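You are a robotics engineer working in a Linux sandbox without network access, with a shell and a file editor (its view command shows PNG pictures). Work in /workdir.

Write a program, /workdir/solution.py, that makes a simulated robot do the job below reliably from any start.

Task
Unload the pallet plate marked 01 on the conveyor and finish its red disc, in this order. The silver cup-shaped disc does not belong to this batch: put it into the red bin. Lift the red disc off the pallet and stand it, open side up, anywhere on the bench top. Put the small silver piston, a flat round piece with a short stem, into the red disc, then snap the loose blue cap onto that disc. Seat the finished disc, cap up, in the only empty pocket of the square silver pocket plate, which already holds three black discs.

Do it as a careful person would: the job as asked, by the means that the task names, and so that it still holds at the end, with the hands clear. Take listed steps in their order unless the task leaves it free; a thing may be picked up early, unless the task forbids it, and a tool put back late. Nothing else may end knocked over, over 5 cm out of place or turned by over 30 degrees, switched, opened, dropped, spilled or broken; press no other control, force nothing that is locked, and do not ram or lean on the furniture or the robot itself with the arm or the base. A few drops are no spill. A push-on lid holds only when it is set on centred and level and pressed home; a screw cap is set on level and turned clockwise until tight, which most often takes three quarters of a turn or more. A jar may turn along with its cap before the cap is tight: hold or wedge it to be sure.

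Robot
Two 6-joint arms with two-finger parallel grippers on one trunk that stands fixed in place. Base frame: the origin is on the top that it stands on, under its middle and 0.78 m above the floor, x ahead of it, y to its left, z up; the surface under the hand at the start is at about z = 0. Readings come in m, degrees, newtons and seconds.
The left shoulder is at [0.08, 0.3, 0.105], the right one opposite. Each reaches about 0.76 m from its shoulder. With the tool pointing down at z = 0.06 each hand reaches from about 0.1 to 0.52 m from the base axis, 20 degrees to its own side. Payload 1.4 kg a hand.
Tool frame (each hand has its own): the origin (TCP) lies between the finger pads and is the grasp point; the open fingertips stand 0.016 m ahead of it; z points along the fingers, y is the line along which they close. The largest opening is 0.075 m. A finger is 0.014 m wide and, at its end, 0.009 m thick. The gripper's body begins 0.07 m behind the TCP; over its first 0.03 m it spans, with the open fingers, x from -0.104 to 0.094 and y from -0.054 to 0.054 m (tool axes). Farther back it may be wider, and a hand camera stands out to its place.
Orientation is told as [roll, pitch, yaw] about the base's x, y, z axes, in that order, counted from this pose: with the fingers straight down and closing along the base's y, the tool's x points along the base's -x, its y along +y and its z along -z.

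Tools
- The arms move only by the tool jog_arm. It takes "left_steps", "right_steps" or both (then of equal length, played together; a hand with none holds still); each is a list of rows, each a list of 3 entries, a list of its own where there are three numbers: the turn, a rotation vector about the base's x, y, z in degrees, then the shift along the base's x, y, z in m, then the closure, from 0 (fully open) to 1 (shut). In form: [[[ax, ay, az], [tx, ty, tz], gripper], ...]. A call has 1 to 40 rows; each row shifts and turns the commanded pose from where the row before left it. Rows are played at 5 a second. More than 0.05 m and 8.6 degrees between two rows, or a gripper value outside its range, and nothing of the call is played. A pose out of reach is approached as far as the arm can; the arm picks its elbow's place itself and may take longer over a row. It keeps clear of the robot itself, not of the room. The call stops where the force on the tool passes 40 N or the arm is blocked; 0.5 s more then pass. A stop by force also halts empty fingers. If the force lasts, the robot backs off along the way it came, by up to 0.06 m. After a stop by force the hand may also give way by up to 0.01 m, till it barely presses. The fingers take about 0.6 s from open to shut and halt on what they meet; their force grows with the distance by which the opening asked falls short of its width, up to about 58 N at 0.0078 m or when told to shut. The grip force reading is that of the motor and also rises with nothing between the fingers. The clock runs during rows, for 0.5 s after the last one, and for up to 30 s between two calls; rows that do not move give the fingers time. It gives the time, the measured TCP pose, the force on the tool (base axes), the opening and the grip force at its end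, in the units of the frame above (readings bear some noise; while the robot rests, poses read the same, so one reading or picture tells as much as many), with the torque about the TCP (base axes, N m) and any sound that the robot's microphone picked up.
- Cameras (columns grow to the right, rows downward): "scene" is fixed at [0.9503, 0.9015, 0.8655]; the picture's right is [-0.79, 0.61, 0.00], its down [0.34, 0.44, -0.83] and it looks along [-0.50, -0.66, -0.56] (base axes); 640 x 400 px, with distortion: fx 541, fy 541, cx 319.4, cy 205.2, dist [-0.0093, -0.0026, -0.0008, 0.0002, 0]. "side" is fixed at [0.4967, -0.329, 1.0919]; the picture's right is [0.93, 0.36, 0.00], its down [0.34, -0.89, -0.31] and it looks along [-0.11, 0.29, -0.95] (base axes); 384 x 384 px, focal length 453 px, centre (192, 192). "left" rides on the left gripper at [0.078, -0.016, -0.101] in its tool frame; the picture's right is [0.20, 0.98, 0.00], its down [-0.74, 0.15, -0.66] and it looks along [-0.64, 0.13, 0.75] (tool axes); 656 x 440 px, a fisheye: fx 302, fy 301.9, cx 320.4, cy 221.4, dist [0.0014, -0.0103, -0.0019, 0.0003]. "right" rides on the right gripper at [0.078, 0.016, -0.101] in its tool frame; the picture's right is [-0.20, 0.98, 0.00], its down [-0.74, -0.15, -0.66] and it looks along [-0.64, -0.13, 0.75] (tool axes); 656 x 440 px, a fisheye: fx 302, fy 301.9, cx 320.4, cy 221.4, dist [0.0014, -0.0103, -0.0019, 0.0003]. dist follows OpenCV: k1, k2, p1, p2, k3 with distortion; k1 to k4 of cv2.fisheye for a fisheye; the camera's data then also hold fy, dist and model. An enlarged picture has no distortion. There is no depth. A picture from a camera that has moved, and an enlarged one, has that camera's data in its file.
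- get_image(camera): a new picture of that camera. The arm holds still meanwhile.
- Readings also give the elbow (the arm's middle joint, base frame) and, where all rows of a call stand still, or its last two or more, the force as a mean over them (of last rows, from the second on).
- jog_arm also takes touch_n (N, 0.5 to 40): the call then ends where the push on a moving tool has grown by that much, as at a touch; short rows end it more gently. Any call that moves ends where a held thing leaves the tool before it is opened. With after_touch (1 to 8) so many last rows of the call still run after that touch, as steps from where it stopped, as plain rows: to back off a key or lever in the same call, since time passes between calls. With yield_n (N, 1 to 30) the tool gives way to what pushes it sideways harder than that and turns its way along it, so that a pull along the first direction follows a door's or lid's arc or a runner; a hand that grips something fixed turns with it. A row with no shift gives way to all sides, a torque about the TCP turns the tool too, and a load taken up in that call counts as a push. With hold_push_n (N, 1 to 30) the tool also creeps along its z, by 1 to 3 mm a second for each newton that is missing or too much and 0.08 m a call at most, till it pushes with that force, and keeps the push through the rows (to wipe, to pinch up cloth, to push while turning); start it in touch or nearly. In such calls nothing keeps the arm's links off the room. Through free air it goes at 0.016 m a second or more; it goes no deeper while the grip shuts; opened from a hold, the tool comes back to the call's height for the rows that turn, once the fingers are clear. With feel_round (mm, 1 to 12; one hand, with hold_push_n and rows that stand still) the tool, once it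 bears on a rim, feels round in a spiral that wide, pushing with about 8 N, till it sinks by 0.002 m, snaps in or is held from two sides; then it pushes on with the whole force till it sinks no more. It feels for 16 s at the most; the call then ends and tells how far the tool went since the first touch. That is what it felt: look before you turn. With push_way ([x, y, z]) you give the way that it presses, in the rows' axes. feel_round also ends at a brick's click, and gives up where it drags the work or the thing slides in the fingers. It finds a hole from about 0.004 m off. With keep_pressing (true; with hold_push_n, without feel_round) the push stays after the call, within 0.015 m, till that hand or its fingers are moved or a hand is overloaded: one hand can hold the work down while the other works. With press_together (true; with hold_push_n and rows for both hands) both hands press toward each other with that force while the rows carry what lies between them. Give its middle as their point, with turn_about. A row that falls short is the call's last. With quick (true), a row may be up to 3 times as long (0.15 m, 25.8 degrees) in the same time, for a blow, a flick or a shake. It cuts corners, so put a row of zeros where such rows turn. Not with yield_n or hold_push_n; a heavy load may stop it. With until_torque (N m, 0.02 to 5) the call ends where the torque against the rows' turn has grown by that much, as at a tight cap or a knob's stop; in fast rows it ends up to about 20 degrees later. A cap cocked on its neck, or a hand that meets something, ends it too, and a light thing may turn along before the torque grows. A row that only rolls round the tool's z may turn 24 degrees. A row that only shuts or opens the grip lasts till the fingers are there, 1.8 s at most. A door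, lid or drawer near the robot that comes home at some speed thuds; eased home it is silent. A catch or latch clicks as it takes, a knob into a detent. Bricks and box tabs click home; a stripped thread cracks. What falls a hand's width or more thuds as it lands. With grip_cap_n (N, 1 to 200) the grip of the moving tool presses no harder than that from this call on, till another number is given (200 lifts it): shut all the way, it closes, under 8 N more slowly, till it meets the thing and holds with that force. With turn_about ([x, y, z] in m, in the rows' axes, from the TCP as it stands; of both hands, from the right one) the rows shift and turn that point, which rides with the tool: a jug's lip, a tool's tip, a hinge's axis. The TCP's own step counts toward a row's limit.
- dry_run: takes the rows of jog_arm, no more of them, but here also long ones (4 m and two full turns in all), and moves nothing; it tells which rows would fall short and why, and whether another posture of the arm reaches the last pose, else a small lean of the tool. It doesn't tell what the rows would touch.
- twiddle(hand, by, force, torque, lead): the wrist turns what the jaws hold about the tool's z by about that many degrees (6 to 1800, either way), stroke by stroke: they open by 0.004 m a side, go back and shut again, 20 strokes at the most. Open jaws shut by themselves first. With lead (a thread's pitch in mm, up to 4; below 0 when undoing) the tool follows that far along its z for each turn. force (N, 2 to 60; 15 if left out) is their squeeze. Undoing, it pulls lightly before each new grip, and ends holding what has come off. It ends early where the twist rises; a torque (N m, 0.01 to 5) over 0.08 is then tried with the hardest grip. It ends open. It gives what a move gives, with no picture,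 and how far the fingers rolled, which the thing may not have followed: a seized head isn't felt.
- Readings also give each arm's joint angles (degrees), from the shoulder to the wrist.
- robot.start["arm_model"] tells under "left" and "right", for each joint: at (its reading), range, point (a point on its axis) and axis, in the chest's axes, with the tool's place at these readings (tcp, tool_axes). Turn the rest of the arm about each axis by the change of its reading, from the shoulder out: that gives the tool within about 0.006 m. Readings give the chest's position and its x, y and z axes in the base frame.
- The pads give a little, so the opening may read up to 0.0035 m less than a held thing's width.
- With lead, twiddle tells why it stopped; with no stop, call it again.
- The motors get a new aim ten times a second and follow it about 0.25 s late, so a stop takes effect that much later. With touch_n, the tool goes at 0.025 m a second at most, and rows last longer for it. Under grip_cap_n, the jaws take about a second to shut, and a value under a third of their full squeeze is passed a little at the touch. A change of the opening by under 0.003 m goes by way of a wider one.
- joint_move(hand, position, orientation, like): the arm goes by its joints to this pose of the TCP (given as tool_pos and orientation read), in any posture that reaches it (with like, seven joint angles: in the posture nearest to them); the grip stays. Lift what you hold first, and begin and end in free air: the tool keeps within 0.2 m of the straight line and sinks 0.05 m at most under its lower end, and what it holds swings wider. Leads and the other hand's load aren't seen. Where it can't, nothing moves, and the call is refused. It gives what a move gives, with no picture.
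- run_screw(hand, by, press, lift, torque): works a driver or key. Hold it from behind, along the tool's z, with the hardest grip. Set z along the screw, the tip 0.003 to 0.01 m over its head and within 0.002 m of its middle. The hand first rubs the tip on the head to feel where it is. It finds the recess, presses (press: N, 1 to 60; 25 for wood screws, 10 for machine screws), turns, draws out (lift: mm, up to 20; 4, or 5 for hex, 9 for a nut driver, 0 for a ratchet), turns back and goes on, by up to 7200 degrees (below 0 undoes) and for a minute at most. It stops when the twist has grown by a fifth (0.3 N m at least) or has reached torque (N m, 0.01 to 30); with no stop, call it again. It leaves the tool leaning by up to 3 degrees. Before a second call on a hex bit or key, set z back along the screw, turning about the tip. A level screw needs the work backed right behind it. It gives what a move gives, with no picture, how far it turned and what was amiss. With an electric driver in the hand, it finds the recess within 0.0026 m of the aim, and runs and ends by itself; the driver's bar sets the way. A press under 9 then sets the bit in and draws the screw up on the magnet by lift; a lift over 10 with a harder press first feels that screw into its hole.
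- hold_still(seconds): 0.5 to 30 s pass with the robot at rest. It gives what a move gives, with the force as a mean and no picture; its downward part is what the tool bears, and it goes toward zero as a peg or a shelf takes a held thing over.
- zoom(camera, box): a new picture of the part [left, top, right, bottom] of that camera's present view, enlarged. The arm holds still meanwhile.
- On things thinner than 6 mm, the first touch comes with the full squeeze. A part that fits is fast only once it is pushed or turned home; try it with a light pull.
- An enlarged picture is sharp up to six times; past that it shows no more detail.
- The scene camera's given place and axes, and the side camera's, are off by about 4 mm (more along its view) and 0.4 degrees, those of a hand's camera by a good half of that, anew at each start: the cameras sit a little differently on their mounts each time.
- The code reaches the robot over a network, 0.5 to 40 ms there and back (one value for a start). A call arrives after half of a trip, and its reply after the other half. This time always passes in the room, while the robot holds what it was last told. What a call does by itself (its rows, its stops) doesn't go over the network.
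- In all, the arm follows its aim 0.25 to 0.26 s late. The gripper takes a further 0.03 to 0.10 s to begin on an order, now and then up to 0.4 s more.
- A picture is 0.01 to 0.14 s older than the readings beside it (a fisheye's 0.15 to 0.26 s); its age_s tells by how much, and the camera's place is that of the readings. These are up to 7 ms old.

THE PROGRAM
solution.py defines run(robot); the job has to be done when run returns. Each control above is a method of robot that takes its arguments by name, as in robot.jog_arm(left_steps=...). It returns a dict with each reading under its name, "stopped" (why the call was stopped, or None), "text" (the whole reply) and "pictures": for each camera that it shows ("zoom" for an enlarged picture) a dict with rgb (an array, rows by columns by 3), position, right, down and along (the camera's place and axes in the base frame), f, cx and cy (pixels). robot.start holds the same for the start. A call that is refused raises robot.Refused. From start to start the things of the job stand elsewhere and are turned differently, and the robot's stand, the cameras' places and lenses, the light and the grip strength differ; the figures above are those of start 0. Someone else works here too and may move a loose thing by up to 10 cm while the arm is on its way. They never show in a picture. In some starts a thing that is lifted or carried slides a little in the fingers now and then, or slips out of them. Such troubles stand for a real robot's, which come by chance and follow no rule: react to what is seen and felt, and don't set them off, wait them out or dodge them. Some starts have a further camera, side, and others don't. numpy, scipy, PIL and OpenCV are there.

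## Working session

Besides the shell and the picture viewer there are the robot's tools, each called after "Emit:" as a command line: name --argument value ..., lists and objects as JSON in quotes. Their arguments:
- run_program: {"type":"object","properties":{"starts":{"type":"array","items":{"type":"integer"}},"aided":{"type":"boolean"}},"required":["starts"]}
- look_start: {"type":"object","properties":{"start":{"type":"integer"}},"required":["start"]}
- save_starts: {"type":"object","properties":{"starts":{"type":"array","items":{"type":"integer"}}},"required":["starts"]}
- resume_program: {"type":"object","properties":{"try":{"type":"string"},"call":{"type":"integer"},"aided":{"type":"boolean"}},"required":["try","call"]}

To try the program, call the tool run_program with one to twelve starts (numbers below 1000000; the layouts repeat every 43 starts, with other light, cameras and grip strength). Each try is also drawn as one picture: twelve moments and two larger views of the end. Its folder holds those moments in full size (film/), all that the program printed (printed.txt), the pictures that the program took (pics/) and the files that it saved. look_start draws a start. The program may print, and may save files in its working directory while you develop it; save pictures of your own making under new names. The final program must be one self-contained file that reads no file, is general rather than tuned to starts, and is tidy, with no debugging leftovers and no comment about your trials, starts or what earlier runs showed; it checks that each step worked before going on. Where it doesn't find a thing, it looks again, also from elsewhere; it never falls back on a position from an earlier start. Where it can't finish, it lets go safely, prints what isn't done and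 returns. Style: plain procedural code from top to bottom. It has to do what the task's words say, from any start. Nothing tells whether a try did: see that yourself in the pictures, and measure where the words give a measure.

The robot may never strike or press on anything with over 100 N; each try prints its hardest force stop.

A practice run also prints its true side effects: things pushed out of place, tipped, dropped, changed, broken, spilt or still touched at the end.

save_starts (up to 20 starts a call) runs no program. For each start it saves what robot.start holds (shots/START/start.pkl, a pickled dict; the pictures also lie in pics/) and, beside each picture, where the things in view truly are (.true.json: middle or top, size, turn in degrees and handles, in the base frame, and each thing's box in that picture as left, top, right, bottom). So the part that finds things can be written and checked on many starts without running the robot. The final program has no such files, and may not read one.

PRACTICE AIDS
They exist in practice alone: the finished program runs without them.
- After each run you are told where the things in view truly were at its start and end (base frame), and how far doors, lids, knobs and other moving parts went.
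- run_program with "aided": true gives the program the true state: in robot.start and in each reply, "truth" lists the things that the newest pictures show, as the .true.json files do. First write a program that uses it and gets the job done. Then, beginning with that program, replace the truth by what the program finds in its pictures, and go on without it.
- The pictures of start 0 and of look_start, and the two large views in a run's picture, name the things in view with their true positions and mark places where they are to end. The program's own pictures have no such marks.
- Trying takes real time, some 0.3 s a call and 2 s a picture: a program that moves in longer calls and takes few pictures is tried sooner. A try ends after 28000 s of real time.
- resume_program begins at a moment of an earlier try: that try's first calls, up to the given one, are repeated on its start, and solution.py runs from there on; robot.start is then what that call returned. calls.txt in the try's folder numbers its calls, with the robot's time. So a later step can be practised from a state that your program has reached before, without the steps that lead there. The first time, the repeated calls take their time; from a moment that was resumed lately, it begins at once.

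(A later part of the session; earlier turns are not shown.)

```bash
cd /workdir; cat src/p2_see.py src/p3_spot.py
```

```text
# ---------------------------------------------------------------- pictures

def project(view, points):
    """Pixels at which a view shows these places."""
    x, y, z = np.moveaxis((points - view.eye) @ view.axes, -1, 0)
    if view.fisheye is None:
        scale = 1 / np.maximum(z, 1e-3)
    else:
        radius = np.hypot(x, y) + 1e-12
        angle = np.arctan2(radius, z)
        scale = angle * np.polyval(view.fisheye, angle * angle) / radius
    return np.stack([x * scale, y * scale], -1) * view.focal + view.centre


def rays(view, pixels):
    """Directions in which a wide view's pixels look."""
    flat = (pixels - view.centre) / view.focal
    radius = np.linalg.norm(flat, axis=-1, keepdims=True)
    angle = radius
    for _ in range(3):
        angle = radius / np.polyval(view.fisheye, angle * angle)
    return np.concatenate([unit(flat) * np.sin(angle), np.cos(angle)], -1) @ view.axes.T


def look_up(image, pixels):
    """The image's values at the nearest pixels; those outside get the border's."""
    index = np.clip(np.rint(pixels).astype(int), 0, [image.shape[1] - 1, image.shape[0] - 1])
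    return image[index[..., 1], index[..., 0]]


def channels(rgb, blur):
    """Brightness, redness and blueness on a log scale, so that steps do not depend on the light."""
    log = np.log(cv2.GaussianBlur(rgb.astype(np.float32), (0, 0), blur) + 12)
    return np.dstack([log.mean(2), log[..., 0] - log[..., 1], log[..., 2] - log[..., 1]])


def slopes_of(rgb, blur):
    image = channels(rgb, blur)
    return np.stack([cv2.Sobel(image, -1, 1, 0), cv2.Sobel(image, -1, 0, 1)], 2) / 4


def hide(view, points):
    """Mark what lies behind the hull of these places as not to be used."""
    hull = cv2.convexHull(np.clip(project(view, points), -3000, 3000).astype(np.int32))
    cv2.fillConvexPoly(view.usable, hull, 0)


def drum(foot, axis, radius, low, high):
    """Points on the two rims of a cylinder, whose sizes are in mm."""
    first, second = across(axis)
    angles = np.linspace(0, 2 * np.pi, 24)[:, None]
    ring = radius * (np.cos(angles) * first + np.sin(angles) * second)
    return foot + MM * np.vstack([ring + low * axis, ring + high * axis])


def hide_held(job, view):
    held, shape = job.held, SHAPES[job.held.name]
    foot, axis = view.tool_pos + view.tool_axes @ held.foot, view.tool_axes @ held.axis
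    hide(view, drum(foot, axis, shape.radius + 1, 0, 8 if held.name == "piston" else shape.height))


def redness(view, foot, radii, heights, angles):
    """How red a view shows places round an upright axis: radii and heights in mm, angles from the far side."""
    beyond = bearing(foot - view.eye)
    points = [foot + MM * (r * heading(beyond + angle) + z * UP) for r in radii for z in heights for angle in angles]
    return np.median(look_up(channels(view.rgb, 1.5)[..., 1], project(view, np.array(points))))


def shows_base(view, foot, axis, height):
    """Whether the end of a disc that its axis points to is its base: a plain face, with no bore and no blue cap."""
    image = channels(view.rgb, 1.5)
    inner, rim, edge = (look_up(image, project(view, drum(foot, axis, radius, level, level)))
                        for radius, level in ((13.5, height), (17, height), (20, height - 2)))
    return np.percentile(np.abs(inner - rim).max(1), 70) < 0.15 and np.percentile(edge[:, 2] - edge[:, 1], 75) < 0.2


def shows_empty(view, floor):
    """Whether a pocket's floor looks like the plate round it."""
    image = channels(view.rgb, 1.5)
    inner, outer = (project(view, drum(floor, UP, radius, level, level)) for radius, level in ((10, 3), (26, 7)))
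    inner, outer = (np.median(look_up(image, pixels[np.argsort(look_up(view.usable, pixels), kind="stable")[-20:]]), 0)
                    for pixels in (inner, outer))
    say('   empty', (inner - outer).astype(float).round(2).tolist())
    return inner[0] - outer[0] > -0.8 and np.abs(inner - outer)[1:].max() < 0.3


def camera_pose(picture):
    axes = Rotation.from_matrix(np.array([picture["right"], picture["down"], picture["along"]]).T)
    return np.array(picture["position"]), axes.as_matrix()


def place_view(job, view):
    """Set a view's camera and hand to where they were, by the latest joint offsets."""
    view.eye, view.axes = corrected(job, view.hand, view.joints, *view.read)
    mount_pos, mount_axes = job.mount[view.hand]
    view.tool_axes = view.axes @ mount_axes.T
    view.tool_pos = view.eye - view.tool_axes @ mount_pos
    return view


def make_view(job, hand, picture):
    view = SimpleNamespace(
        hand=hand, rgb=picture["rgb"], joints=joint_angles(job, hand), read=camera_pose(picture),
        focal=np.array([picture["f"], picture.get("fy", picture["f"])]), centre=np.array([picture["cx"], picture["cy"]]),
        fisheye=np.r_[1, picture["dist"]][::-1] if picture.get("model") == "fisheye" else None)
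    place_view(job, view)
    view.usable = np.pad(np.ones(np.subtract(view.rgb.shape[:2], 6), np.uint8), 3)
    if view.fisheye is not None:
        rows, columns = np.indices(view.usable.shape)
        view.usable[np.hypot(columns - view.centre[0], rows - view.centre[1]) > LENS_ANGLE * view.focal[0]] = 0
    half = opening(job, hand) / MM / 2
    for side in (1, -1):
        for pair in zip(FINGER_COVER, FINGER_COVER[1:]):
            corners = [[x, side * (half + y), z] for z, front, back, thick in pair for x in (front, back) for y in (-1, thick)]
            hide(view, view.tool_pos + MM * np.array(corners) @ view.tool_axes.T)
    hide(view, view.tool_pos + MM * np.array([[x, y, -68] for x in (-106, 0) for y in range(-50, 51, 20)]) @ view.tool_axes.T)
    return view


def wide_view(job, hand):
    view = make_view(job, hand, job.robot.get_image(camera=hand)["pictures"][hand])
    if job.held and job.held.hand == hand:
        hide_held(job, view)
    view.slopes = slopes_of(view.rgb, 1.1)
    view.bare = bare_bench(view)
    view.colour = channels(view.rgb, 1.0)
    view.colour -= np.median(view.colour[(view.bare if view.bare.any() else view.usable) > 0], 0)
    job.views.append(view)
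    return view


def close_view(job, hand, middle, radius):
    """An enlarged picture of the ball of this radius round middle; None where the camera does not see it."""
    lens = job.lens[hand]
    pos, axes = pose(job, hand)
    lens.eye, lens.axes = pos + axes @ job.mount[hand][0], axes @ job.mount[hand][1]
    pixel, size = project(lens, middle), np.array(lens.rgb.shape[1::-1])
    if not look_up(np.pad(np.ones(size[::-1] - 8), 4), pixel):
        return None
    half = np.clip(radius * lens.focal[0] / np.linalg.norm(middle - lens.eye), 45, 150)
    pixel = np.clip(pixel, half, size - half)
    box = [int(edge) for edge in np.r_[pixel - half, pixel + half]]
    return make_view(job, hand, job.robot.zoom(camera=hand, box=box)["pictures"]["zoom"])


def bare_bench(view):
    """Which pixels of a wide view show empty bench: those of large smooth patches."""
    edges = np.linalg.norm(view.slopes, axis=(2, 3)) > 0.05
    count, specks, stats, _ = cv2.connectedComponentsWithStats(edges.astype(np.uint8))
    edges &= (stats[:, cv2.CC_STAT_AREA] > 25)[specks]
    smooth = cv2.erode((~edges & (view.usable > 0)).astype(np.uint8), np.ones((5, 5)))
    count, patches = cv2.connectedComponents(smooth, connectivity=4)
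    near = CELLS[apart(CELLS, view.eye) < 2 * view.eye[2]]
    areas = np.bincount(look_up(patches, project(view, near)), minlength=count) * CELL ** 2
    areas[0] = 0
    return cv2.dilate((areas >= max(1e-3, min(0.03, areas.max())))[patches].astype(np.uint8), np.ones((7, 7))) & view.usable


# ------------------------------------------------------------ round things

def round_shape(radius, height, level, arcs, sides=()):
    """Edge points of a turned part, in mm from the middle of its foot, which stands at level (m).

    An arc is (radius, height, from, to, rounding, step), its angles counted from the side that
    faces the camera; a side is (radius, from, to, step). step is how the picture's channels
    change across that edge, going outward.
    """
    rows = [(r, z, np.radians(angle), 0, rounding, *step) for r, z, first, last, rounding, step in arcs
            for angle in np.linspace(first, last, max(4, int((last - first) * r / 80)))]
    rows += [(r, z, 0, side, 0, *step) for r, low, high, step in sides
             for side in (1, -1) for z in np.arange(low, high, 1.5)]
    return SimpleNamespace(radius=radius, height=height, level=level, edges=np.array(rows))


def plain_cylinder(height):
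    return round_shape(20, height, 0, [(19, 1, -80, 80, 1, ANY), (19, height - 1, 100, 260, 1, ANY), (19.6, height - 0.4, -70, 70, 0, ANY)],
                       [(19.95, 3, height - 2, ANY)])


ANY, RED, BLUE, DARK, LIGHT = (0, 0, 0), (0, -1, 0), (0, 0.7, -0.7), (1, 0, 0), (-1, 0, 0)
RED_FOOT, RED_WALL = (19, 1, -80, 80, 1, RED), (19.95, 3, 23, RED)
CAP_TOP = [(19, 28, 100, 260, 1, BLUE), (19.95, 25.1, -70, 70, 0, BLUE)]
RED_TOP = [(19, 24, 100, 260, 1, RED), (16, 24, -70, 70, -1, DARK)]
SILVER_TOP = [(19, 24, 95, 265, 1, ANY), (16, 24, -70, 70, -1, ANY)]
SHAPES = {
    "red disc": round_shape(20, 25, 0, [RED_FOOT] + RED_TOP, [RED_WALL]),
    "red disc on the pallet": round_shape(20, 25, PALLET_SEAT, RED_TOP, [(19.95, 7, 23, RED)]),
    "finished disc": round_shape(20, 29, 0, [RED_FOOT] + CAP_TOP, [RED_WALL]),
    "seated disc": round_shape(20, 29, POCKET_FLOOR, CAP_TOP, [(19.95, 10, 23, RED)]),
    "covered disc": round_shape(20, 29, 0, [RED_FOOT], [(19.95, 3, 20, RED)]),
    "silver disc": plain_cylinder(25),
    "tipped silver disc": plain_cylinder(25),
    "tipped red disc": plain_cylinder(25),
    "tipped finished disc": plain_cylinder(29),
    "silver disc on the pallet": round_shape(20, 25, PALLET_SEAT, SILVER_TOP + [(22, 4, -80, 80, 0, ANY)], [(19.95, 7, 23, ANY)]),
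    "cap": round_shape(20, 8, 0, [(19.95, 4.2, -80, 80, 0, BLUE), (19, 7, 100, 260, 1, BLUE)]),
    "piston": round_shape(15, 16, 0, [(13.75, 3.1, -90, 90, 1, DARK), (14.45, 3.8, -70, 70, 0, LIGHT),
                                      (13.45, 5.1, 110, 250, 1, ANY)], [(3.7, 8, 15, ANY)]),
    "pocket": round_shape(22, 7, POCKET_FLOOR, [(21.5, 6, -180, 176, 0, ANY)]),
}


def outline(view, edges, foot, axis):
    """Pixels of a shape's edge points, and their outward normals, for one foot or for many."""
    radius, height, angle, side, rounding = edges[:, :5].T[..., None]
    foot = foot[..., None, :]
    toward = view.eye - foot - ((view.eye - foot) @ axis)[..., None] * axis
    angle = angle + side * np.arccos(np.minimum(1, MM * radius / np.linalg.norm(toward, axis=-1, keepdims=True)))
    toward = unit(toward)
    sideways = np.cross(axis, toward)
    cos, sin = np.cos(angle), np.sin(angle)
    points = foot + MM * (height * axis + radius * (cos * toward + sin * sideways))
    tangents = np.where(side, side * axis, cos * sideways - sin * toward)
    points += MM * rounding * unit(np.cross(tangents, view.eye - points))
    pixels = project(view, points)
    return pixels, unit(project(view, points + 1e-4 * tangents) - pixels)[..., ::-1] * [-1, 1]


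def response(steps, wanted):
    """How strongly steps in the channels go the way that is wanted; any way counts where none is."""
    return np.where(wanted.any(-1), (steps * wanted).sum(-1), np.linalg.norm(steps, axis=-1))


def scan(view, slopes, edges, feet, axis):
    """How well a shape's outline lies on the picture's edges, for each of many places."""
    scores = []
    for some in np.array_split(feet, len(feet) // 2000 + 1):
        pixels, normals = outline(view, edges, some, axis)
        slope, normals = look_up(slopes, pixels), normals[..., None]
        over = response(slope[..., 0, :] * normals[..., 0, :] + slope[..., 1, :] * normals[..., 1, :], edges[:, 5:])
        along = np.linalg.norm(slope[..., 0, :] * normals[..., 1, :] - slope[..., 1, :] * normals[..., 0, :], axis=-1)
        worth = over / (np.abs(over) + 0.05) - 0.6 * along / (along + 0.05)
        scores.append((worth * look_up(view.usable, pixels)).mean(1))
    return np.concatenate(scores)


def rough_foot(view, shape, guess, axis, reach, depth):
    """The place near guess at which the shape's outline best meets the picture's edges."""
    sight = guess + MM * shape.edges[0, 1] * axis - view.eye
    scale = pixels_per_mm(view, guess)
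    step = max(0.7, reach / 20)
    offsets = np.arange(-reach, reach + step, step)
    offsets = np.array([(a, b) for a in offsets for b in offsets if np.hypot(a, b) <= reach]) @ across(unit(sight)) * MM
    feet = np.vstack([guess + (sight + offsets) * stretch - sight for stretch in np.arange(1 - depth, 1.001 + depth, 0.03)])
    slopes = slopes_of(view.rgb, max(0.9, 0.8 * step * scale)) * max(1, 0.9 * step * scale)
    return feet[scan(view, slopes, shape.edges[::2], feet, axis).argmax()]


def pixels_per_mm(view, place):
    spans = project(view, place + MM * np.array(across(unit(place - view.eye)))) - project(view, place)
    return np.sqrt(abs(np.linalg.det(spans)))


def locate(view, name, guess, axis=UP, reach=12, depth=0.06, give=4.0):
    """Fit a shape to an enlarged view, starting within reach (mm) of guess and about give degrees of axis.

    It returns the foot, the axis, and as fit the share of the outline that lies on edges.
    """
    shape = SHAPES[name]
    return polish(view, shape, rough_foot(view, shape, guess, axis, reach, depth), axis, give, (1.5, 1.0, 0.7, 0.5))


def polish(view, shape, guess, axis, give, spans):
    """Pull a shape's outline onto the strongest edges, within each of spans (mm) in turn."""
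    scale = pixels_per_mm(view, guess)
    image, leans = channels(view.rgb, max(0.6, 0.12 * scale)), np.radians(across(axis))
    state = np.r_[guess / MM, 0, 0]
    step = max(0.25, 0.05 * scale)
    width = max(2, round(0.2 * scale / step))

    def draw(state):
        return outline(view, shape.edges, state[:3] * MM, unit(axis + state[3:] @ leans))

    for span in spans:
        pixels, normals = draw(state)
        count = int(max(span * scale, 1.5) / step) + width
        offsets = np.arange(-count, count + 1) * step
        lines = pixels[:, None] + offsets[:, None] * normals[:, None]
        profiles = np.mean([cv2.remap(image, (lines + aside * scale * normals[:, None, ::-1] * [1, -1]).astype(np.float32),
                                      None, cv2.INTER_LINEAR) for aside in (-0.3, 0, 0.3)], 0)
        steps = response(profiles[:, 2 * width:] - profiles[:, :-2 * width], shape.edges[:, None, 5:])
        best, strength, shown = steps.argmax(1), steps.max(1), look_up(view.usable, pixels) > 0
        good = shown & (best > 0) & (best < steps.shape[1] - 1) & (strength > 0.03)
        if good.sum() < 12:
            return SimpleNamespace(foot=guess, axis=axis, fit=0.0)
        found = pixels + offsets[best + width, None] * normals
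        weights = np.sqrt(strength[good] / (strength[good] + 0.05))
        solution = least_squares(
            lambda x: np.r_[((draw(x)[0] - found) * normals).sum(1)[good] * weights / scale, 0.3 * x[3:] / give],
            state, loss="soft_l1" if span > 1.2 else "cauchy", f_scale=span / 3, x_scale=[1, 1, 1, give, give], max_nfev=15)
        state = solution.x
    close = np.abs(solution.fun[:-2] / weights) < max(0.3, 0.6 / scale)
    return SimpleNamespace(foot=state[:3] * MM, axis=unit(axis + state[3:] @ leans),
                           fit=close.sum() / max(shown.sum(), 0.6 * len(shown)))


def calibrate(job, view, sighting, height, axis_noise):
    """Refine the arm's joint offsets by a thing known to stand upright at this height, and move the sighting along."""
    hand = view.hand
    seen_foot, seen_axis = (sighting.foot - view.eye) @ view.axes, sighting.axis @ view.axes
    points, hinges = forward(job, hand, view.joints + job.offset[hand])[2:]
    slopes = np.radians(np.vstack([np.cross(hinges, UP).T[:2], np.cross(hinges, sighting.foot - points).T[2:]]))
    doubt = job.doubt[hand] + np.diag((0.15 * OFFSET_SPREAD) ** 2)
    noise = np.diag([np.radians(axis_noise), np.radians(axis_noise), 0.006 * np.linalg.norm(seen_foot)]) ** 2
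    gain = doubt @ slopes.T @ np.linalg.inv(slopes @ doubt @ slopes.T + noise)
    job.offset[hand][TURNING_JOINTS] -= gain @ np.r_[sighting.axis[:2], sighting.foot[2] - height]
    job.doubt[hand] = doubt - gain @ slopes @ doubt
    for earlier in job.views + [view]:
        place_view(job, earlier)
    sighting.foot, sighting.axis = view.eye + view.axes @ seen_foot, view.axes @ seen_axis


# ------------------------------------------- first sightings in a wide view

def ring(radius, count=24):
    return radius * np.array([heading(yaw) for yaw in np.arange(count) * 360 / count])


def on_level(view, wanted, height, reach=0.6):
    """Where every other one of the wanted pixels meets the level at this height."""
    looks = rays(view, 2 * np.argwhere((wanted & (view.usable > 0))[::2, ::2])[:, ::-1])
    drop = view.eye[2] - height
    looks = looks[looks[:, 2] < -abs(drop) / reach]
    return view.eye - looks * drop / looks[:, 2:]


def peaks(places, scores, least):
    """The best few places that lie apart, each after its score."""
    found, scores = [], scores.copy()
    while len(found) < 3 and len(scores) and scores.max() > least:
        found.append((scores.max(), places[scores.argmax()]))
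        scores[apart(places, found[-1][1]) < 0.04] = -1
    return found


def coloured_places(view, wanted, shape, height):
    """Feet of the coloured patches whose size puts them near this height."""
    count, patches, stats, middles = cv2.connectedComponentsWithStats((wanted & (view.usable > 0)).astype(np.uint8))
    found = []
    for (_, _, wide, tall, area), middle in zip(stats[1:], middles[1:]):
        look = rays(view, middle)
        if area < 120 or area < 0.45 * wide * tall or look[2] > -0.1:
            continue
        angle = np.arccos(look @ view.axes[:, 2])
        face = np.pi * shape.radius ** 2 * -look[2] + 1.6 * shape.radius * shape.height * np.hypot(*look[:2])
        distance = MM * view.focal[0] * np.sqrt(face / (area * np.sinc(angle / np.pi)))
        foot = view.eye + distance * look - MM * shape.height / 2 * UP
        if abs(foot[2] - height) < 0.02 + 0.08 * distance and distance < 0.65:
            found.append((1 - abs(foot[2] - height) / 0.05, foot))
        elif height == 0 and 0.7 < (view.eye[2] - foot[2]) / view.eye[2] < 1.45 and view.eye[2] < -0.55 * look[2]:
            found.append((0.0, (view.eye - look * (view.eye[2] - MM * shape.height / 2) / look[2]) * FLAT))
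    return found


def grey_places(view, radius, height):
    """Feet of small round things without colour that stand mostly clear on the bench."""
    middles = on_level(view, (view.bare == 0) & (np.abs(view.colour[..., 1:]).max(2) < 0.25), MM * height)
    clear = look_up(view.bare, project(view, middles[:, None] + ring(MM * (1.2 * radius + 9)))).mean(1)
    filled = 1 - look_up(view.bare, project(view, middles[:, None] + ring(MM * 0.6 * radius, 8))).mean(1)
    shades = look_up(view.colour, project(view, middles[:, None] + ring(MM * 0.7 * radius, 8)))
    likely = (clear > 0.35) & (filled > 0.7) & (np.median(shades[..., 0], 1) > -0.8) & (np.abs(shades[..., 1:]).max((1, 2)) < 0.35)
    rim = round_shape(radius, 0, 0, [(radius, 0, -180, 172, 0, ANY)]).edges[::2]
    scores = scan(view, view.slopes, rim, middles[likely], UP) + 0.3 * clear[likely]
    return peaks(middles[likely] * FLAT, scores, 0.5)


def pocket_places(view):
    """Floors of the round pockets that make a square with three dark discs."""
    dark = cv2.blur(((view.colour[..., 0] < -0.9) | (view.colour[..., 2] - view.colour[..., 1] > 0.7)).astype(np.float32), (11, 11))
    rims = on_level(view, (dark < 0.3) & (np.abs(view.colour[..., 1]) < 0.25)
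                    & (ndimage.minimum_filter(view.bare, 45) == 0), PLATE_TOP)
    beside = look_up(dark, project(view, rims[:, None] + ring(POCKET_PITCH) + 0.012 * UP))
    opposite = look_up(dark, project(view, rims[:, None] + ring(POCKET_PITCH * 2 ** 0.5) + 0.012 * UP))
    square = np.minimum(opposite, np.minimum(np.roll(beside, 3, 1), np.roll(beside, -3, 1))).max(1)
    likely = (square > 0.4) & (beside.mean(1) < 0.45)
    floors = rims[likely] * FLAT + POCKET_FLOOR * UP
    return peaks(floors, scan(view, view.slopes, SHAPES["pocket"].edges[::4], floors, UP) + 0.2 * square[likely], 0.5)


def bin_places(view):
    """Middles of the bin's floor that make its silhouette cover a brick-red patch."""
    brick = (view.colour[..., 1] > 0.3) & (np.abs(view.colour[..., 2] + 0.14) < 0.17) & (view.usable > 0)
    count, patches, stats, middles = cv2.connectedComponentsWithStats(
        cv2.morphologyEx(brick.astype(np.uint8), cv2.MORPH_CLOSE, np.ones((5, 5))))
    corners = np.array([[x, y, z] for x, z in BIN_PROFILE for y in (-BIN_HALF_WIDTH, 0, BIN_HALF_WIDTH)])
    usable, found = view.usable[::2, ::2] > 0, []
    for label in np.flatnonzero(stats[1:, cv2.CC_STAT_AREA] > 900) + 1:
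        look, patch = rays(view, middles[label]), patches[::2, ::2] == label
        if look[2] > -0.3:
            continue

        def misfit(state):
            hull = project(view, state * FLAT + corners @ rotation(UP * state[2] * 10).T) / 2
            cover = np.zeros(patch.shape, np.uint8)
            cv2.fillConvexPoly(cover, cv2.convexHull(np.clip(8 * hull, -9999, 9999).astype(np.int32)), 1, shift=3)
            cover = (cover > 0) & usable
            return -(cover & patch).sum() / (cover | patch).sum()

        start = (view.eye - look * (view.eye[2] - 0.025) / look[2]) * FLAT
        starts = [start + UP * yaw / 10 for yaw in np.arange(6) * np.pi / 3]
        best = min((minimize(misfit, state, method="Nelder-Mead", options=dict(
            initial_simplex=state + 0.025 * np.eye(4)[:, 1:], xatol=1e-3, fatol=5e-3)) for state in starts), key=lambda fit: fit.fun)
        if best.fun < -0.6:
            found.append((-best.fun, best.x * FLAT))
    return found


def silver_places(view, red):
    """Feet of grey cups that stand one seat's pitch from the red disc on its pallet."""
    feet = red + np.vstack([ring(SEAT_PITCH + more, 400) for more in (-0.002, 0, 0.002)])
    return peaks(feet, scan(view, view.slopes, SHAPES["silver disc on the pallet"].edges, feet, UP), 0.1)


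def places(job, view, name):
    """Where a wide view seems to show the thing, as (score, foot), the likeliest first."""
    shape = SHAPES.get(name)
    if name == "bin":
        found = bin_places(view)
    elif name == "pocket":
        found = pocket_places(view)
    elif name == "piston":
        found = grey_places(view, 14.5, 3)
    elif name == "silver disc":
        found = grey_places(view, 22, 12)
    elif name == "silver disc on the pallet":
        found = silver_places(view, job.places["red disc on the pallet"])
    elif name == "cap":
        found = coloured_places(view, view.colour[..., 2] - view.colour[..., 1] > 0.3, shape, 0)
    else:
        wanted = (view.colour[..., 1] > 0.5) & (view.colour[..., 2] > 0.03)
        if name in ("covered disc", "finished disc"):
            blue = cv2.dilate((view.colour[..., 2] - view.colour[..., 1] > 0.3).astype(np.uint8), np.ones((3, 3))) > 0
            wanted = ndimage.binary_propagation(wanted, mask=wanted | blue)
        found = coloured_places(view, wanted, shape, shape.level)
    return sorted(found, key=lambda entry: -entry[0])
```

```bash
cd /workdir; cat src/p4_plan.py src/p5_find.py
```

```text
# ---------------------------------------------------------------- planning

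def hand_points(width):
    """Points on the outside of a hand that is open this wide, in its tool frame; those of the fingers come first."""
    half = width / MM / 2
    points = [(x, side * (half + y), z) for z, front, thick in FINGER_CUTS for side in (1, -1)
              for x, y in ((7, thick), (7, 0), ((front + 7) / 2, thick), (front, 4))]
    points += [(x, side * (max(wide, half + 31) if wide > 50 else wide), z) for x, z, wide in BODY_CUTS for side in (-1, 0, 1)]
    return MM * np.array(points)


def room_map(job, cleared=()):
    """For each cell of the bench, its distance from what is not known to be bare; cleared lists (place, radius) to leave out."""
    bare = np.zeros(CELLS.shape[:2], bool)
    for view in job.views:
        pixels, slant = project(view, CELLS), apart(CELLS, view.eye) / view.eye[2]
        bare[(look_up(view.usable, pixels) > 0) & (slant < 1)] = False
        bare |= (look_up(view.bare, pixels) > 0) & (slant < 2.2)
    for place, radius in cleared:
        bare |= apart(CELLS, place) < radius
    return CELL * (ndimage.distance_transform_edt(bare) - ndimage.distance_transform_edt(~bare))


def room_at(room, points):
    return look_up(room, (points - CELLS[0, 0])[..., 1::-1] / CELL)


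def headroom(job, points):
    """Least distance of these points from the conveyor, the pallet, the arms' columns and the mast."""
    least = apart(points, STILL).min() - 0.05
    for hand in HANDS:
        least = min(least, np.maximum(apart(points, arm_base(job, hand)) - 0.055, points[:, 2] - 0.15).min())
    if job.pallet:
        local = (points - job.pallet.origin) @ job.pallet.axes
        for low, high in CONVEYOR_BOXES:
            beyond = np.maximum(low - local, local - high)
            least = min(least, (np.linalg.norm(beyond.clip(0), axis=1) + beyond.max(1).clip(None, 0)).min())
    return least


def tcp_over(foot, axes, tips):
    """The TCP that puts the grip point on the upright through foot, the lowest fingertip corner so high over it."""
    lowest = 0.016 * axes[2, 2] - 0.007 * abs(axes[2, 0])
    return foot - axes @ GRIP_POINT * FLAT + (tips - lowest) * UP


def facing(axes):
    """The level direction in which a hand faces."""
    return unit(np.cross(axes[:, 1], UP))


def tilt_of(axes):
    return np.degrees(np.arcsin(axes[:, 2] @ facing(axes)))


def hover_over(foot, axes):
    """Where a hand waits, and from where its camera sees the place well, before it goes in."""
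    if foot[2] > HOVER:
        return tcp_over(foot, axes, 0.045) - 0.06 * facing(axes)
    back = 0.002 * max(0, tilt_of(axes) - 25)
    return tcp_over(foot, axes, 0) * FLAT - back * facing(axes) + HOVER * UP


def risk(job, room, foot, axes, grip):
    """How near a hand that holds a thing at foot comes to anything else: 0 when well clear, 1 at a touch."""
    def nearness(distance):
        return max(0, 1 - distance / 0.015) ** 2

    outside = hand_points(grip.opening) @ axes.T
    pos = tcp_over(foot, axes, grip.tips)
    points = pos + outside
    aside, height = room_at(room, points), points[:, 2]
    fixed = [hover_over(foot, axes)] if foot[2] > HOVER else [pos, pos + 0.02 * UP, pos + 0.04 * UP, hover_over(foot, axes)]
    return (nearness(np.maximum(aside, height - LOW_CLUTTER).min()) + nearness(height[8 * len(FINGER_CUTS):].min())
            + 0.1 * nearness(np.maximum(aside, height - TALL_CLUTTER).min())
            + nearness(headroom(job, np.vstack([at + outside for at in fixed]))))


def reachable(job, hand, foot, axes, grip):
    return all(inverse(job, hand, pos, axes)[1] > 2 for pos in (tcp_over(foot, axes, grip.tips + 0.02), hover_over(foot, axes)))


def best_stance(job, room, hand, foot, tilt, grip, barred):
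    """The cheapest way for a hand at this tilt to face a place, as (cost, axes); None where it cannot get there."""
    arm = foot - arm_base(job, hand)
    options = []
    for twist in range(-105, 106, 15):
        axes = tool_axes(bearing(arm) + twist, tilt)
        if not any(hand == who and apart(foot, where) < 0.005 and np.allclose(axes, how, atol=0.05) for who, where, how in barred):
            options.append((risk(job, room, foot, axes, grip) + 0.003 * abs(twist) + 0.2 * apart(arm, STILL), axes))
    for cost, axes in sorted(options, key=lambda option: option[0]):
        if reachable(job, hand, foot, axes, grip):
            return cost, axes
    return None


def within_reach(job, hand, pos, axes):
    """Ask the robot whether the hand gets to this pose without meeting the robot's own body."""
    rows = [[np.degrees(turn).tolist(), by.tolist(), 0.0] for turn, by in swing_rows(job, hand, pos, axes, 0.1)]
    return "body" not in job.robot.dry_run(**{hand + "_steps": rows[:40]})["text"]


def choose(job, hands, stops, grip, tilts=ALL_TILTS, favourite=None):
    """The hand, and its axes at each (foot, radius) of stops, that carry a thing upright through them at the least risk."""
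    room, barred = room_map(job, stops), []
    for _ in range(8):
        plans = []
        for hand in hands:
            for tilt in tilts:
                stances = [best_stance(job, room, hand, foot, tilt, grip, barred) for foot, _ in stops]
                if all(stances):
                    plans.append(SimpleNamespace(hand=hand, tilt=tilt, axes=[axes for _, axes in stances],
                                                 cost=sum(cost for cost, _ in stances) + 0.006 * abs(tilt - 15)))
        if not plans:
            return None
        plan = min(plans, key=lambda plan: plan.cost - 0.15 * (plan.hand == favourite))
        blocked = [(plan.hand, foot, axes) for (foot, _), axes in zip(stops, plan.axes)
                   if not within_reach(job, plan.hand, tcp_over(foot, axes, grip.tips), axes)]
        say('plan', plan.hand, plan.tilt, [round(bearing(facing(a)) - bearing(f - arm_base(job, plan.hand))) for a, (f, _) in zip(plan.axes, stops)], plan.cost, 'BLOCKED' if blocked else '')
        if not blocked:
            return plan
        barred += blocked
    return None


def choose_turn(job, name):
    """How to take a tipped disc so that tilting the hand, from plan.tilt to plan.end, turns it toward upright."""
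    foot, axis = job.places[name], job.tipped[name]
    lying, room, plans = abs(axis[2]) < 0.5, room_map(job, [(foot, CLEARED[name])]), []
    for hand in HANDS:
        straight = bearing(foot - arm_base(job, hand))
        for yaw in (bearing(axis), bearing(-axis)) if lying else straight + np.arange(-90, 91, 30):
            for tilt in range(-25, 46, 10):
                axes, way = tool_axes(yaw, tilt), np.sign(axis @ heading(yaw) if lying else 10 - tilt)
                end = np.clip(tilt + 90 * way, -25, 45)
                if abs(end - tilt) >= (50 if lying else 70) and reachable(job, hand, foot, axes, DISC_GRIP):
                    cost = risk(job, room, foot, axes, DISC_GRIP) + 0.3 * (1 - heading(yaw) @ heading(straight)) + 2 * strain(job, hand, foot)
                    plans.append(SimpleNamespace(hand=hand, tilt=tilt, end=end, axes=[axes], cost=cost - 0.01 * abs(end - tilt)))
    return next((plan for plan in sorted(plans, key=lambda plan: plan.cost)[:6]
                 if within_reach(job, plan.hand, tcp_over(foot, plan.axes[0], DISC_GRIP.tips), plan.axes[0])), None)


def strain(job, hand, place):
    """How far a place is outside the ring in which a hand works well with its fingers nearly upright."""
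    distance = apart(place, arm_base(job, hand))
    return np.maximum(distance - 0.4, 0.24 - distance).clip(0)


def work_spot(job, hand, tilt, partners):
    """A free place on the bench from which one hand also gets to each of partners, and how this hand faces it."""
    room = room_map(job)
    spots = CELLS[(np.abs(CELLS[..., 0] - 0.3) < 0.14) & (np.abs(CELLS[..., 1]) < 0.45)][::7]
    costs = 15 * (0.08 - room_at(room, spots)).clip(0) + 0.7 * apart(spots, [0.28, 0, 0])
    for name in partners:
        if name in job.places:
            costs += 4 * np.min([strain(job, who, spots) + strain(job, who, job.places[name]) for who in HANDS], 0)
    options = []
    for _ in range(16):
        spot, cost = spots[costs.argmin()], costs.min()
        costs[apart(spots, spot) < 0.03] = np.inf
        stance = best_stance(job, room, hand, spot, tilt, DISC_GRIP, [])
        if stance and room_at(room, spot) > 0.04:
            options.append((cost + stance[0], spot, stance[1]))
    return min(options, key=lambda option: option[0])[1:] if options else (None, None)


# ------------------------------------------------------------------ finding

def measure(job, hand, name, guess, reach=12, depth=0.06):
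    """The foot of a thing that stands upright near guess, from an enlarged picture; None where it does not."""
    shape = SHAPES[name]
    view = close_view(job, hand, guess + MM * shape.height / 2 * UP, MM * (shape.radius + reach + 12))
    return view and measure_in(job, view, name, guess, reach, depth)


def measure_in(job, view, name, guess, reach=12, depth=0.06):
    shape = SHAPES[name]
    if job.held and job.held.hand == view.hand:
        hide_held(job, view)
    sighting = locate(view, name, guess, reach=reach, depth=depth, give=1 if name == "pocket" else 4)
    sight_line = sighting.foot - view.eye
    if 0.4 < sighting.fit < 0.9:
        slope = np.clip((shape.level - sighting.foot[2]) / apart(sight_line, STILL), -0.12, 0.12)
        again = locate(view, name, sighting.foot, unit(UP + slope * unit(sight_line * FLAT)), reach=4, depth=0.03)
        sighting = max(sighting, again, key=lambda one: one.fit)
    show(view, name, sighting, guess)
    if not plausible(job, view, name, sighting):
        return None
    if name != "pocket":
        calibrate(job, view, sighting, shape.level, 4.0 if name in ("piston", "covered disc") else 0.7 if sighting.fit > 0.9 else 2.0)
    job.places[name], job.close = sighting.foot, view
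    job.tipped.pop(name, None)
    say('     ->', sighting.foot, 'offset', job.offset[view.hand].round(1).tolist())
    return sighting.foot


def plausible(job, view, name, sighting):
    """Whether a fit is good, upright, at the right height, and not that of a thing with a like outline."""
    shape, sight_line = SHAPES[name], sighting.foot - view.eye
    height = view.eye[2] + sight_line @ sighting.axis - shape.level
    if sighting.fit < LEAST_FIT.get(name, 0.72) or lean(sighting.axis) > 9 or abs(height) > 0.009 + 0.035 * np.linalg.norm(sight_line):
        return False
    if name == "cap":
        return abs(height) < 0.015
    if name == "pocket":
        return shows_empty(view, sighting.foot)
    if name == "seated disc":
        return lean(sighting.axis) < 4.5
    if name == "red disc":
        return not shows_base(view, sighting.foot, sighting.axis, shape.height)
    if name == "silver disc on the pallet":
        return abs(apart(sighting.foot, job.places["red disc on the pallet"]) - SEAT_PITCH) < 0.01
    return True


def measure_tipped(job, hand, name, guess):
    """The place under the middle of a disc that lies on its side or its open end; its axis goes into job.tipped."""
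    shape = SHAPES["tipped " + name]
    view = close_view(job, hand, guess + 0.017 * UP, 0.048)
    if not view:
        return None
    fits = []
    for axis in [UP] + [heading(bearing(view.eye - guess) + turn) for turn in range(-75, 76, 30)]:
        fit = locate(view, "tipped " + name, guess + 0.017 * UP - MM * shape.height / 2 * axis, axis, reach=14, depth=0.09, give=15)
        fit.middle = fit.foot + MM * shape.height / 2 * fit.axis
        if abs(lean(fit.axis) - lean(axis)) < 8 and abs(fit.middle[2] - 0.017) < 0.016:
            fits.append(fit)
    best = max(fits, key=lambda fit: fit.fit, default=None)
    if not best or best.fit < 0.65:
        return None
    show(view, "tipped " + name, best, guess, name)
    reversed_end = shows_base(view, best.foot, best.axis, shape.height)
    say('   face', reversed_end, lean(best.axis))
    if lean(best.axis) < 45 and (not reversed_end or name == "silver disc"):
        return measure_in(job, view, name, best.foot, reach=4, depth=0.03)
    job.tipped[name] = -best.axis if reversed_end else best.axis
    job.places[name] = best.middle * FLAT
    return job.places[name]


def confirm(job, view, name, near=None):
    """Measure what the wide view just taken seems to show, if so asked only near a place; tells whether it is the thing."""
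    seen = places(job, view, name)
    if near is not None:
        seen = sorted(((score - 2 * apart(place, near), place) for score, place in seen if apart(place, near) < 0.16),
                      key=lambda entry: -entry[0])
    say('confirm', view.hand, name, near, [(round(float(s), 2), (1e3 * p).round().tolist()) for s, p in seen])
    if name == "bin":
        job.places.update((name, place) for _, place in seen[:1])
        return bool(seen)
    for place, reach in [(place, 8) for _, place in seen[:2]] + [(near, 24)] * (near is not None):
        if measure(job, view.hand, name, place, reach, depth=0.12) is not None:
            return True
        if "tipped " + name in SHAPES and not job.held and measure_tipped(job, view.hand, name, place) is not None:
            return True
    return False


def search(job, names, least=0):
    """Sweep both hand cameras over the bench, at least so many times, until they have shown all these things."""
    for hand in HANDS:
        back_out(job, hand)
        set_opening(job, hand, 0)
    for name in names:
        job.places.pop(name, None)
    for count, bearings in enumerate(SWEEPS, 1):
        play(job, {hand: route_rows(job, hand, *station(job, hand, yaw)) for hand, yaw in zip(HANDS, bearings)})
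        for hand in HANDS:
            view = wide_view(job, hand)
            for name in names:
                if name not in job.places:
                    confirm(job, view, name)
        if count >= least and all(name in job.places for name in names):
            return True
    return False


def sight(job, hand, name, axes):
    """Hover over a thing's last place, take a fresh look round, and measure the thing; it is forgotten if it is not near."""
    guess = job.places.pop(name)
    if guess[2] > HOVER:
        arm = guess - arm_base(job, hand)
        travel(job, hand, *station(job, hand, bearing(arm), min(0.44, apart(arm, STILL) - 0.1), 0.29, 43))
    else:
        travel(job, hand, hover_over(guess, axes), axes)
    view = wide_view(job, hand)
    if name == "silver disc on the pallet":
        confirm(job, view, "red disc on the pallet", job.places["red disc on the pallet"])
    return confirm(job, view, name, guess)


def find(job, name, grip, hands=HANDS, onward=(), tilts=ALL_TILTS):
    """Find and measure a thing, upright, with the hand that suits it best; returns that hand's plan, or None."""
    radius, looked = CLEARED.get(name, 0.03), None
    for _ in range(8):
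        if name not in job.places and not search(job, [name]):
            return None
        if name in job.tipped:
            if not turn_over(job, name):
                return None
            looked = None
            continue
        plan = choose(job, hands, [(job.places[name], radius + 0.015 * (looked is None)), *onward], grip, tilts, looked or job.busy)
        if not plan or plan.hand == looked:
            return plan
        looked = plan.hand if sight(job, plan.hand, name, plan.axes[0]) else None
    return None


def find_pallet(job):
    """Measure both discs on the pallet; they also tell where the pallet and the conveyor are in the way."""
    plan = find(job, "red disc on the pallet", DISC_GRIP)
    if not plan or not confirm(job, job.views[-1], "silver disc on the pallet"):
        return False
    red, silver = job.places["red disc on the pallet"], job.places["silver disc on the pallet"]
    left = unit((red - silver) * FLAT) * np.sign(red[1] - silver[1])
    job.pallet = SimpleNamespace(origin=(red + silver) / 2 * FLAT, axes=np.c_[np.cross(left, UP), left, UP])
    return True
```

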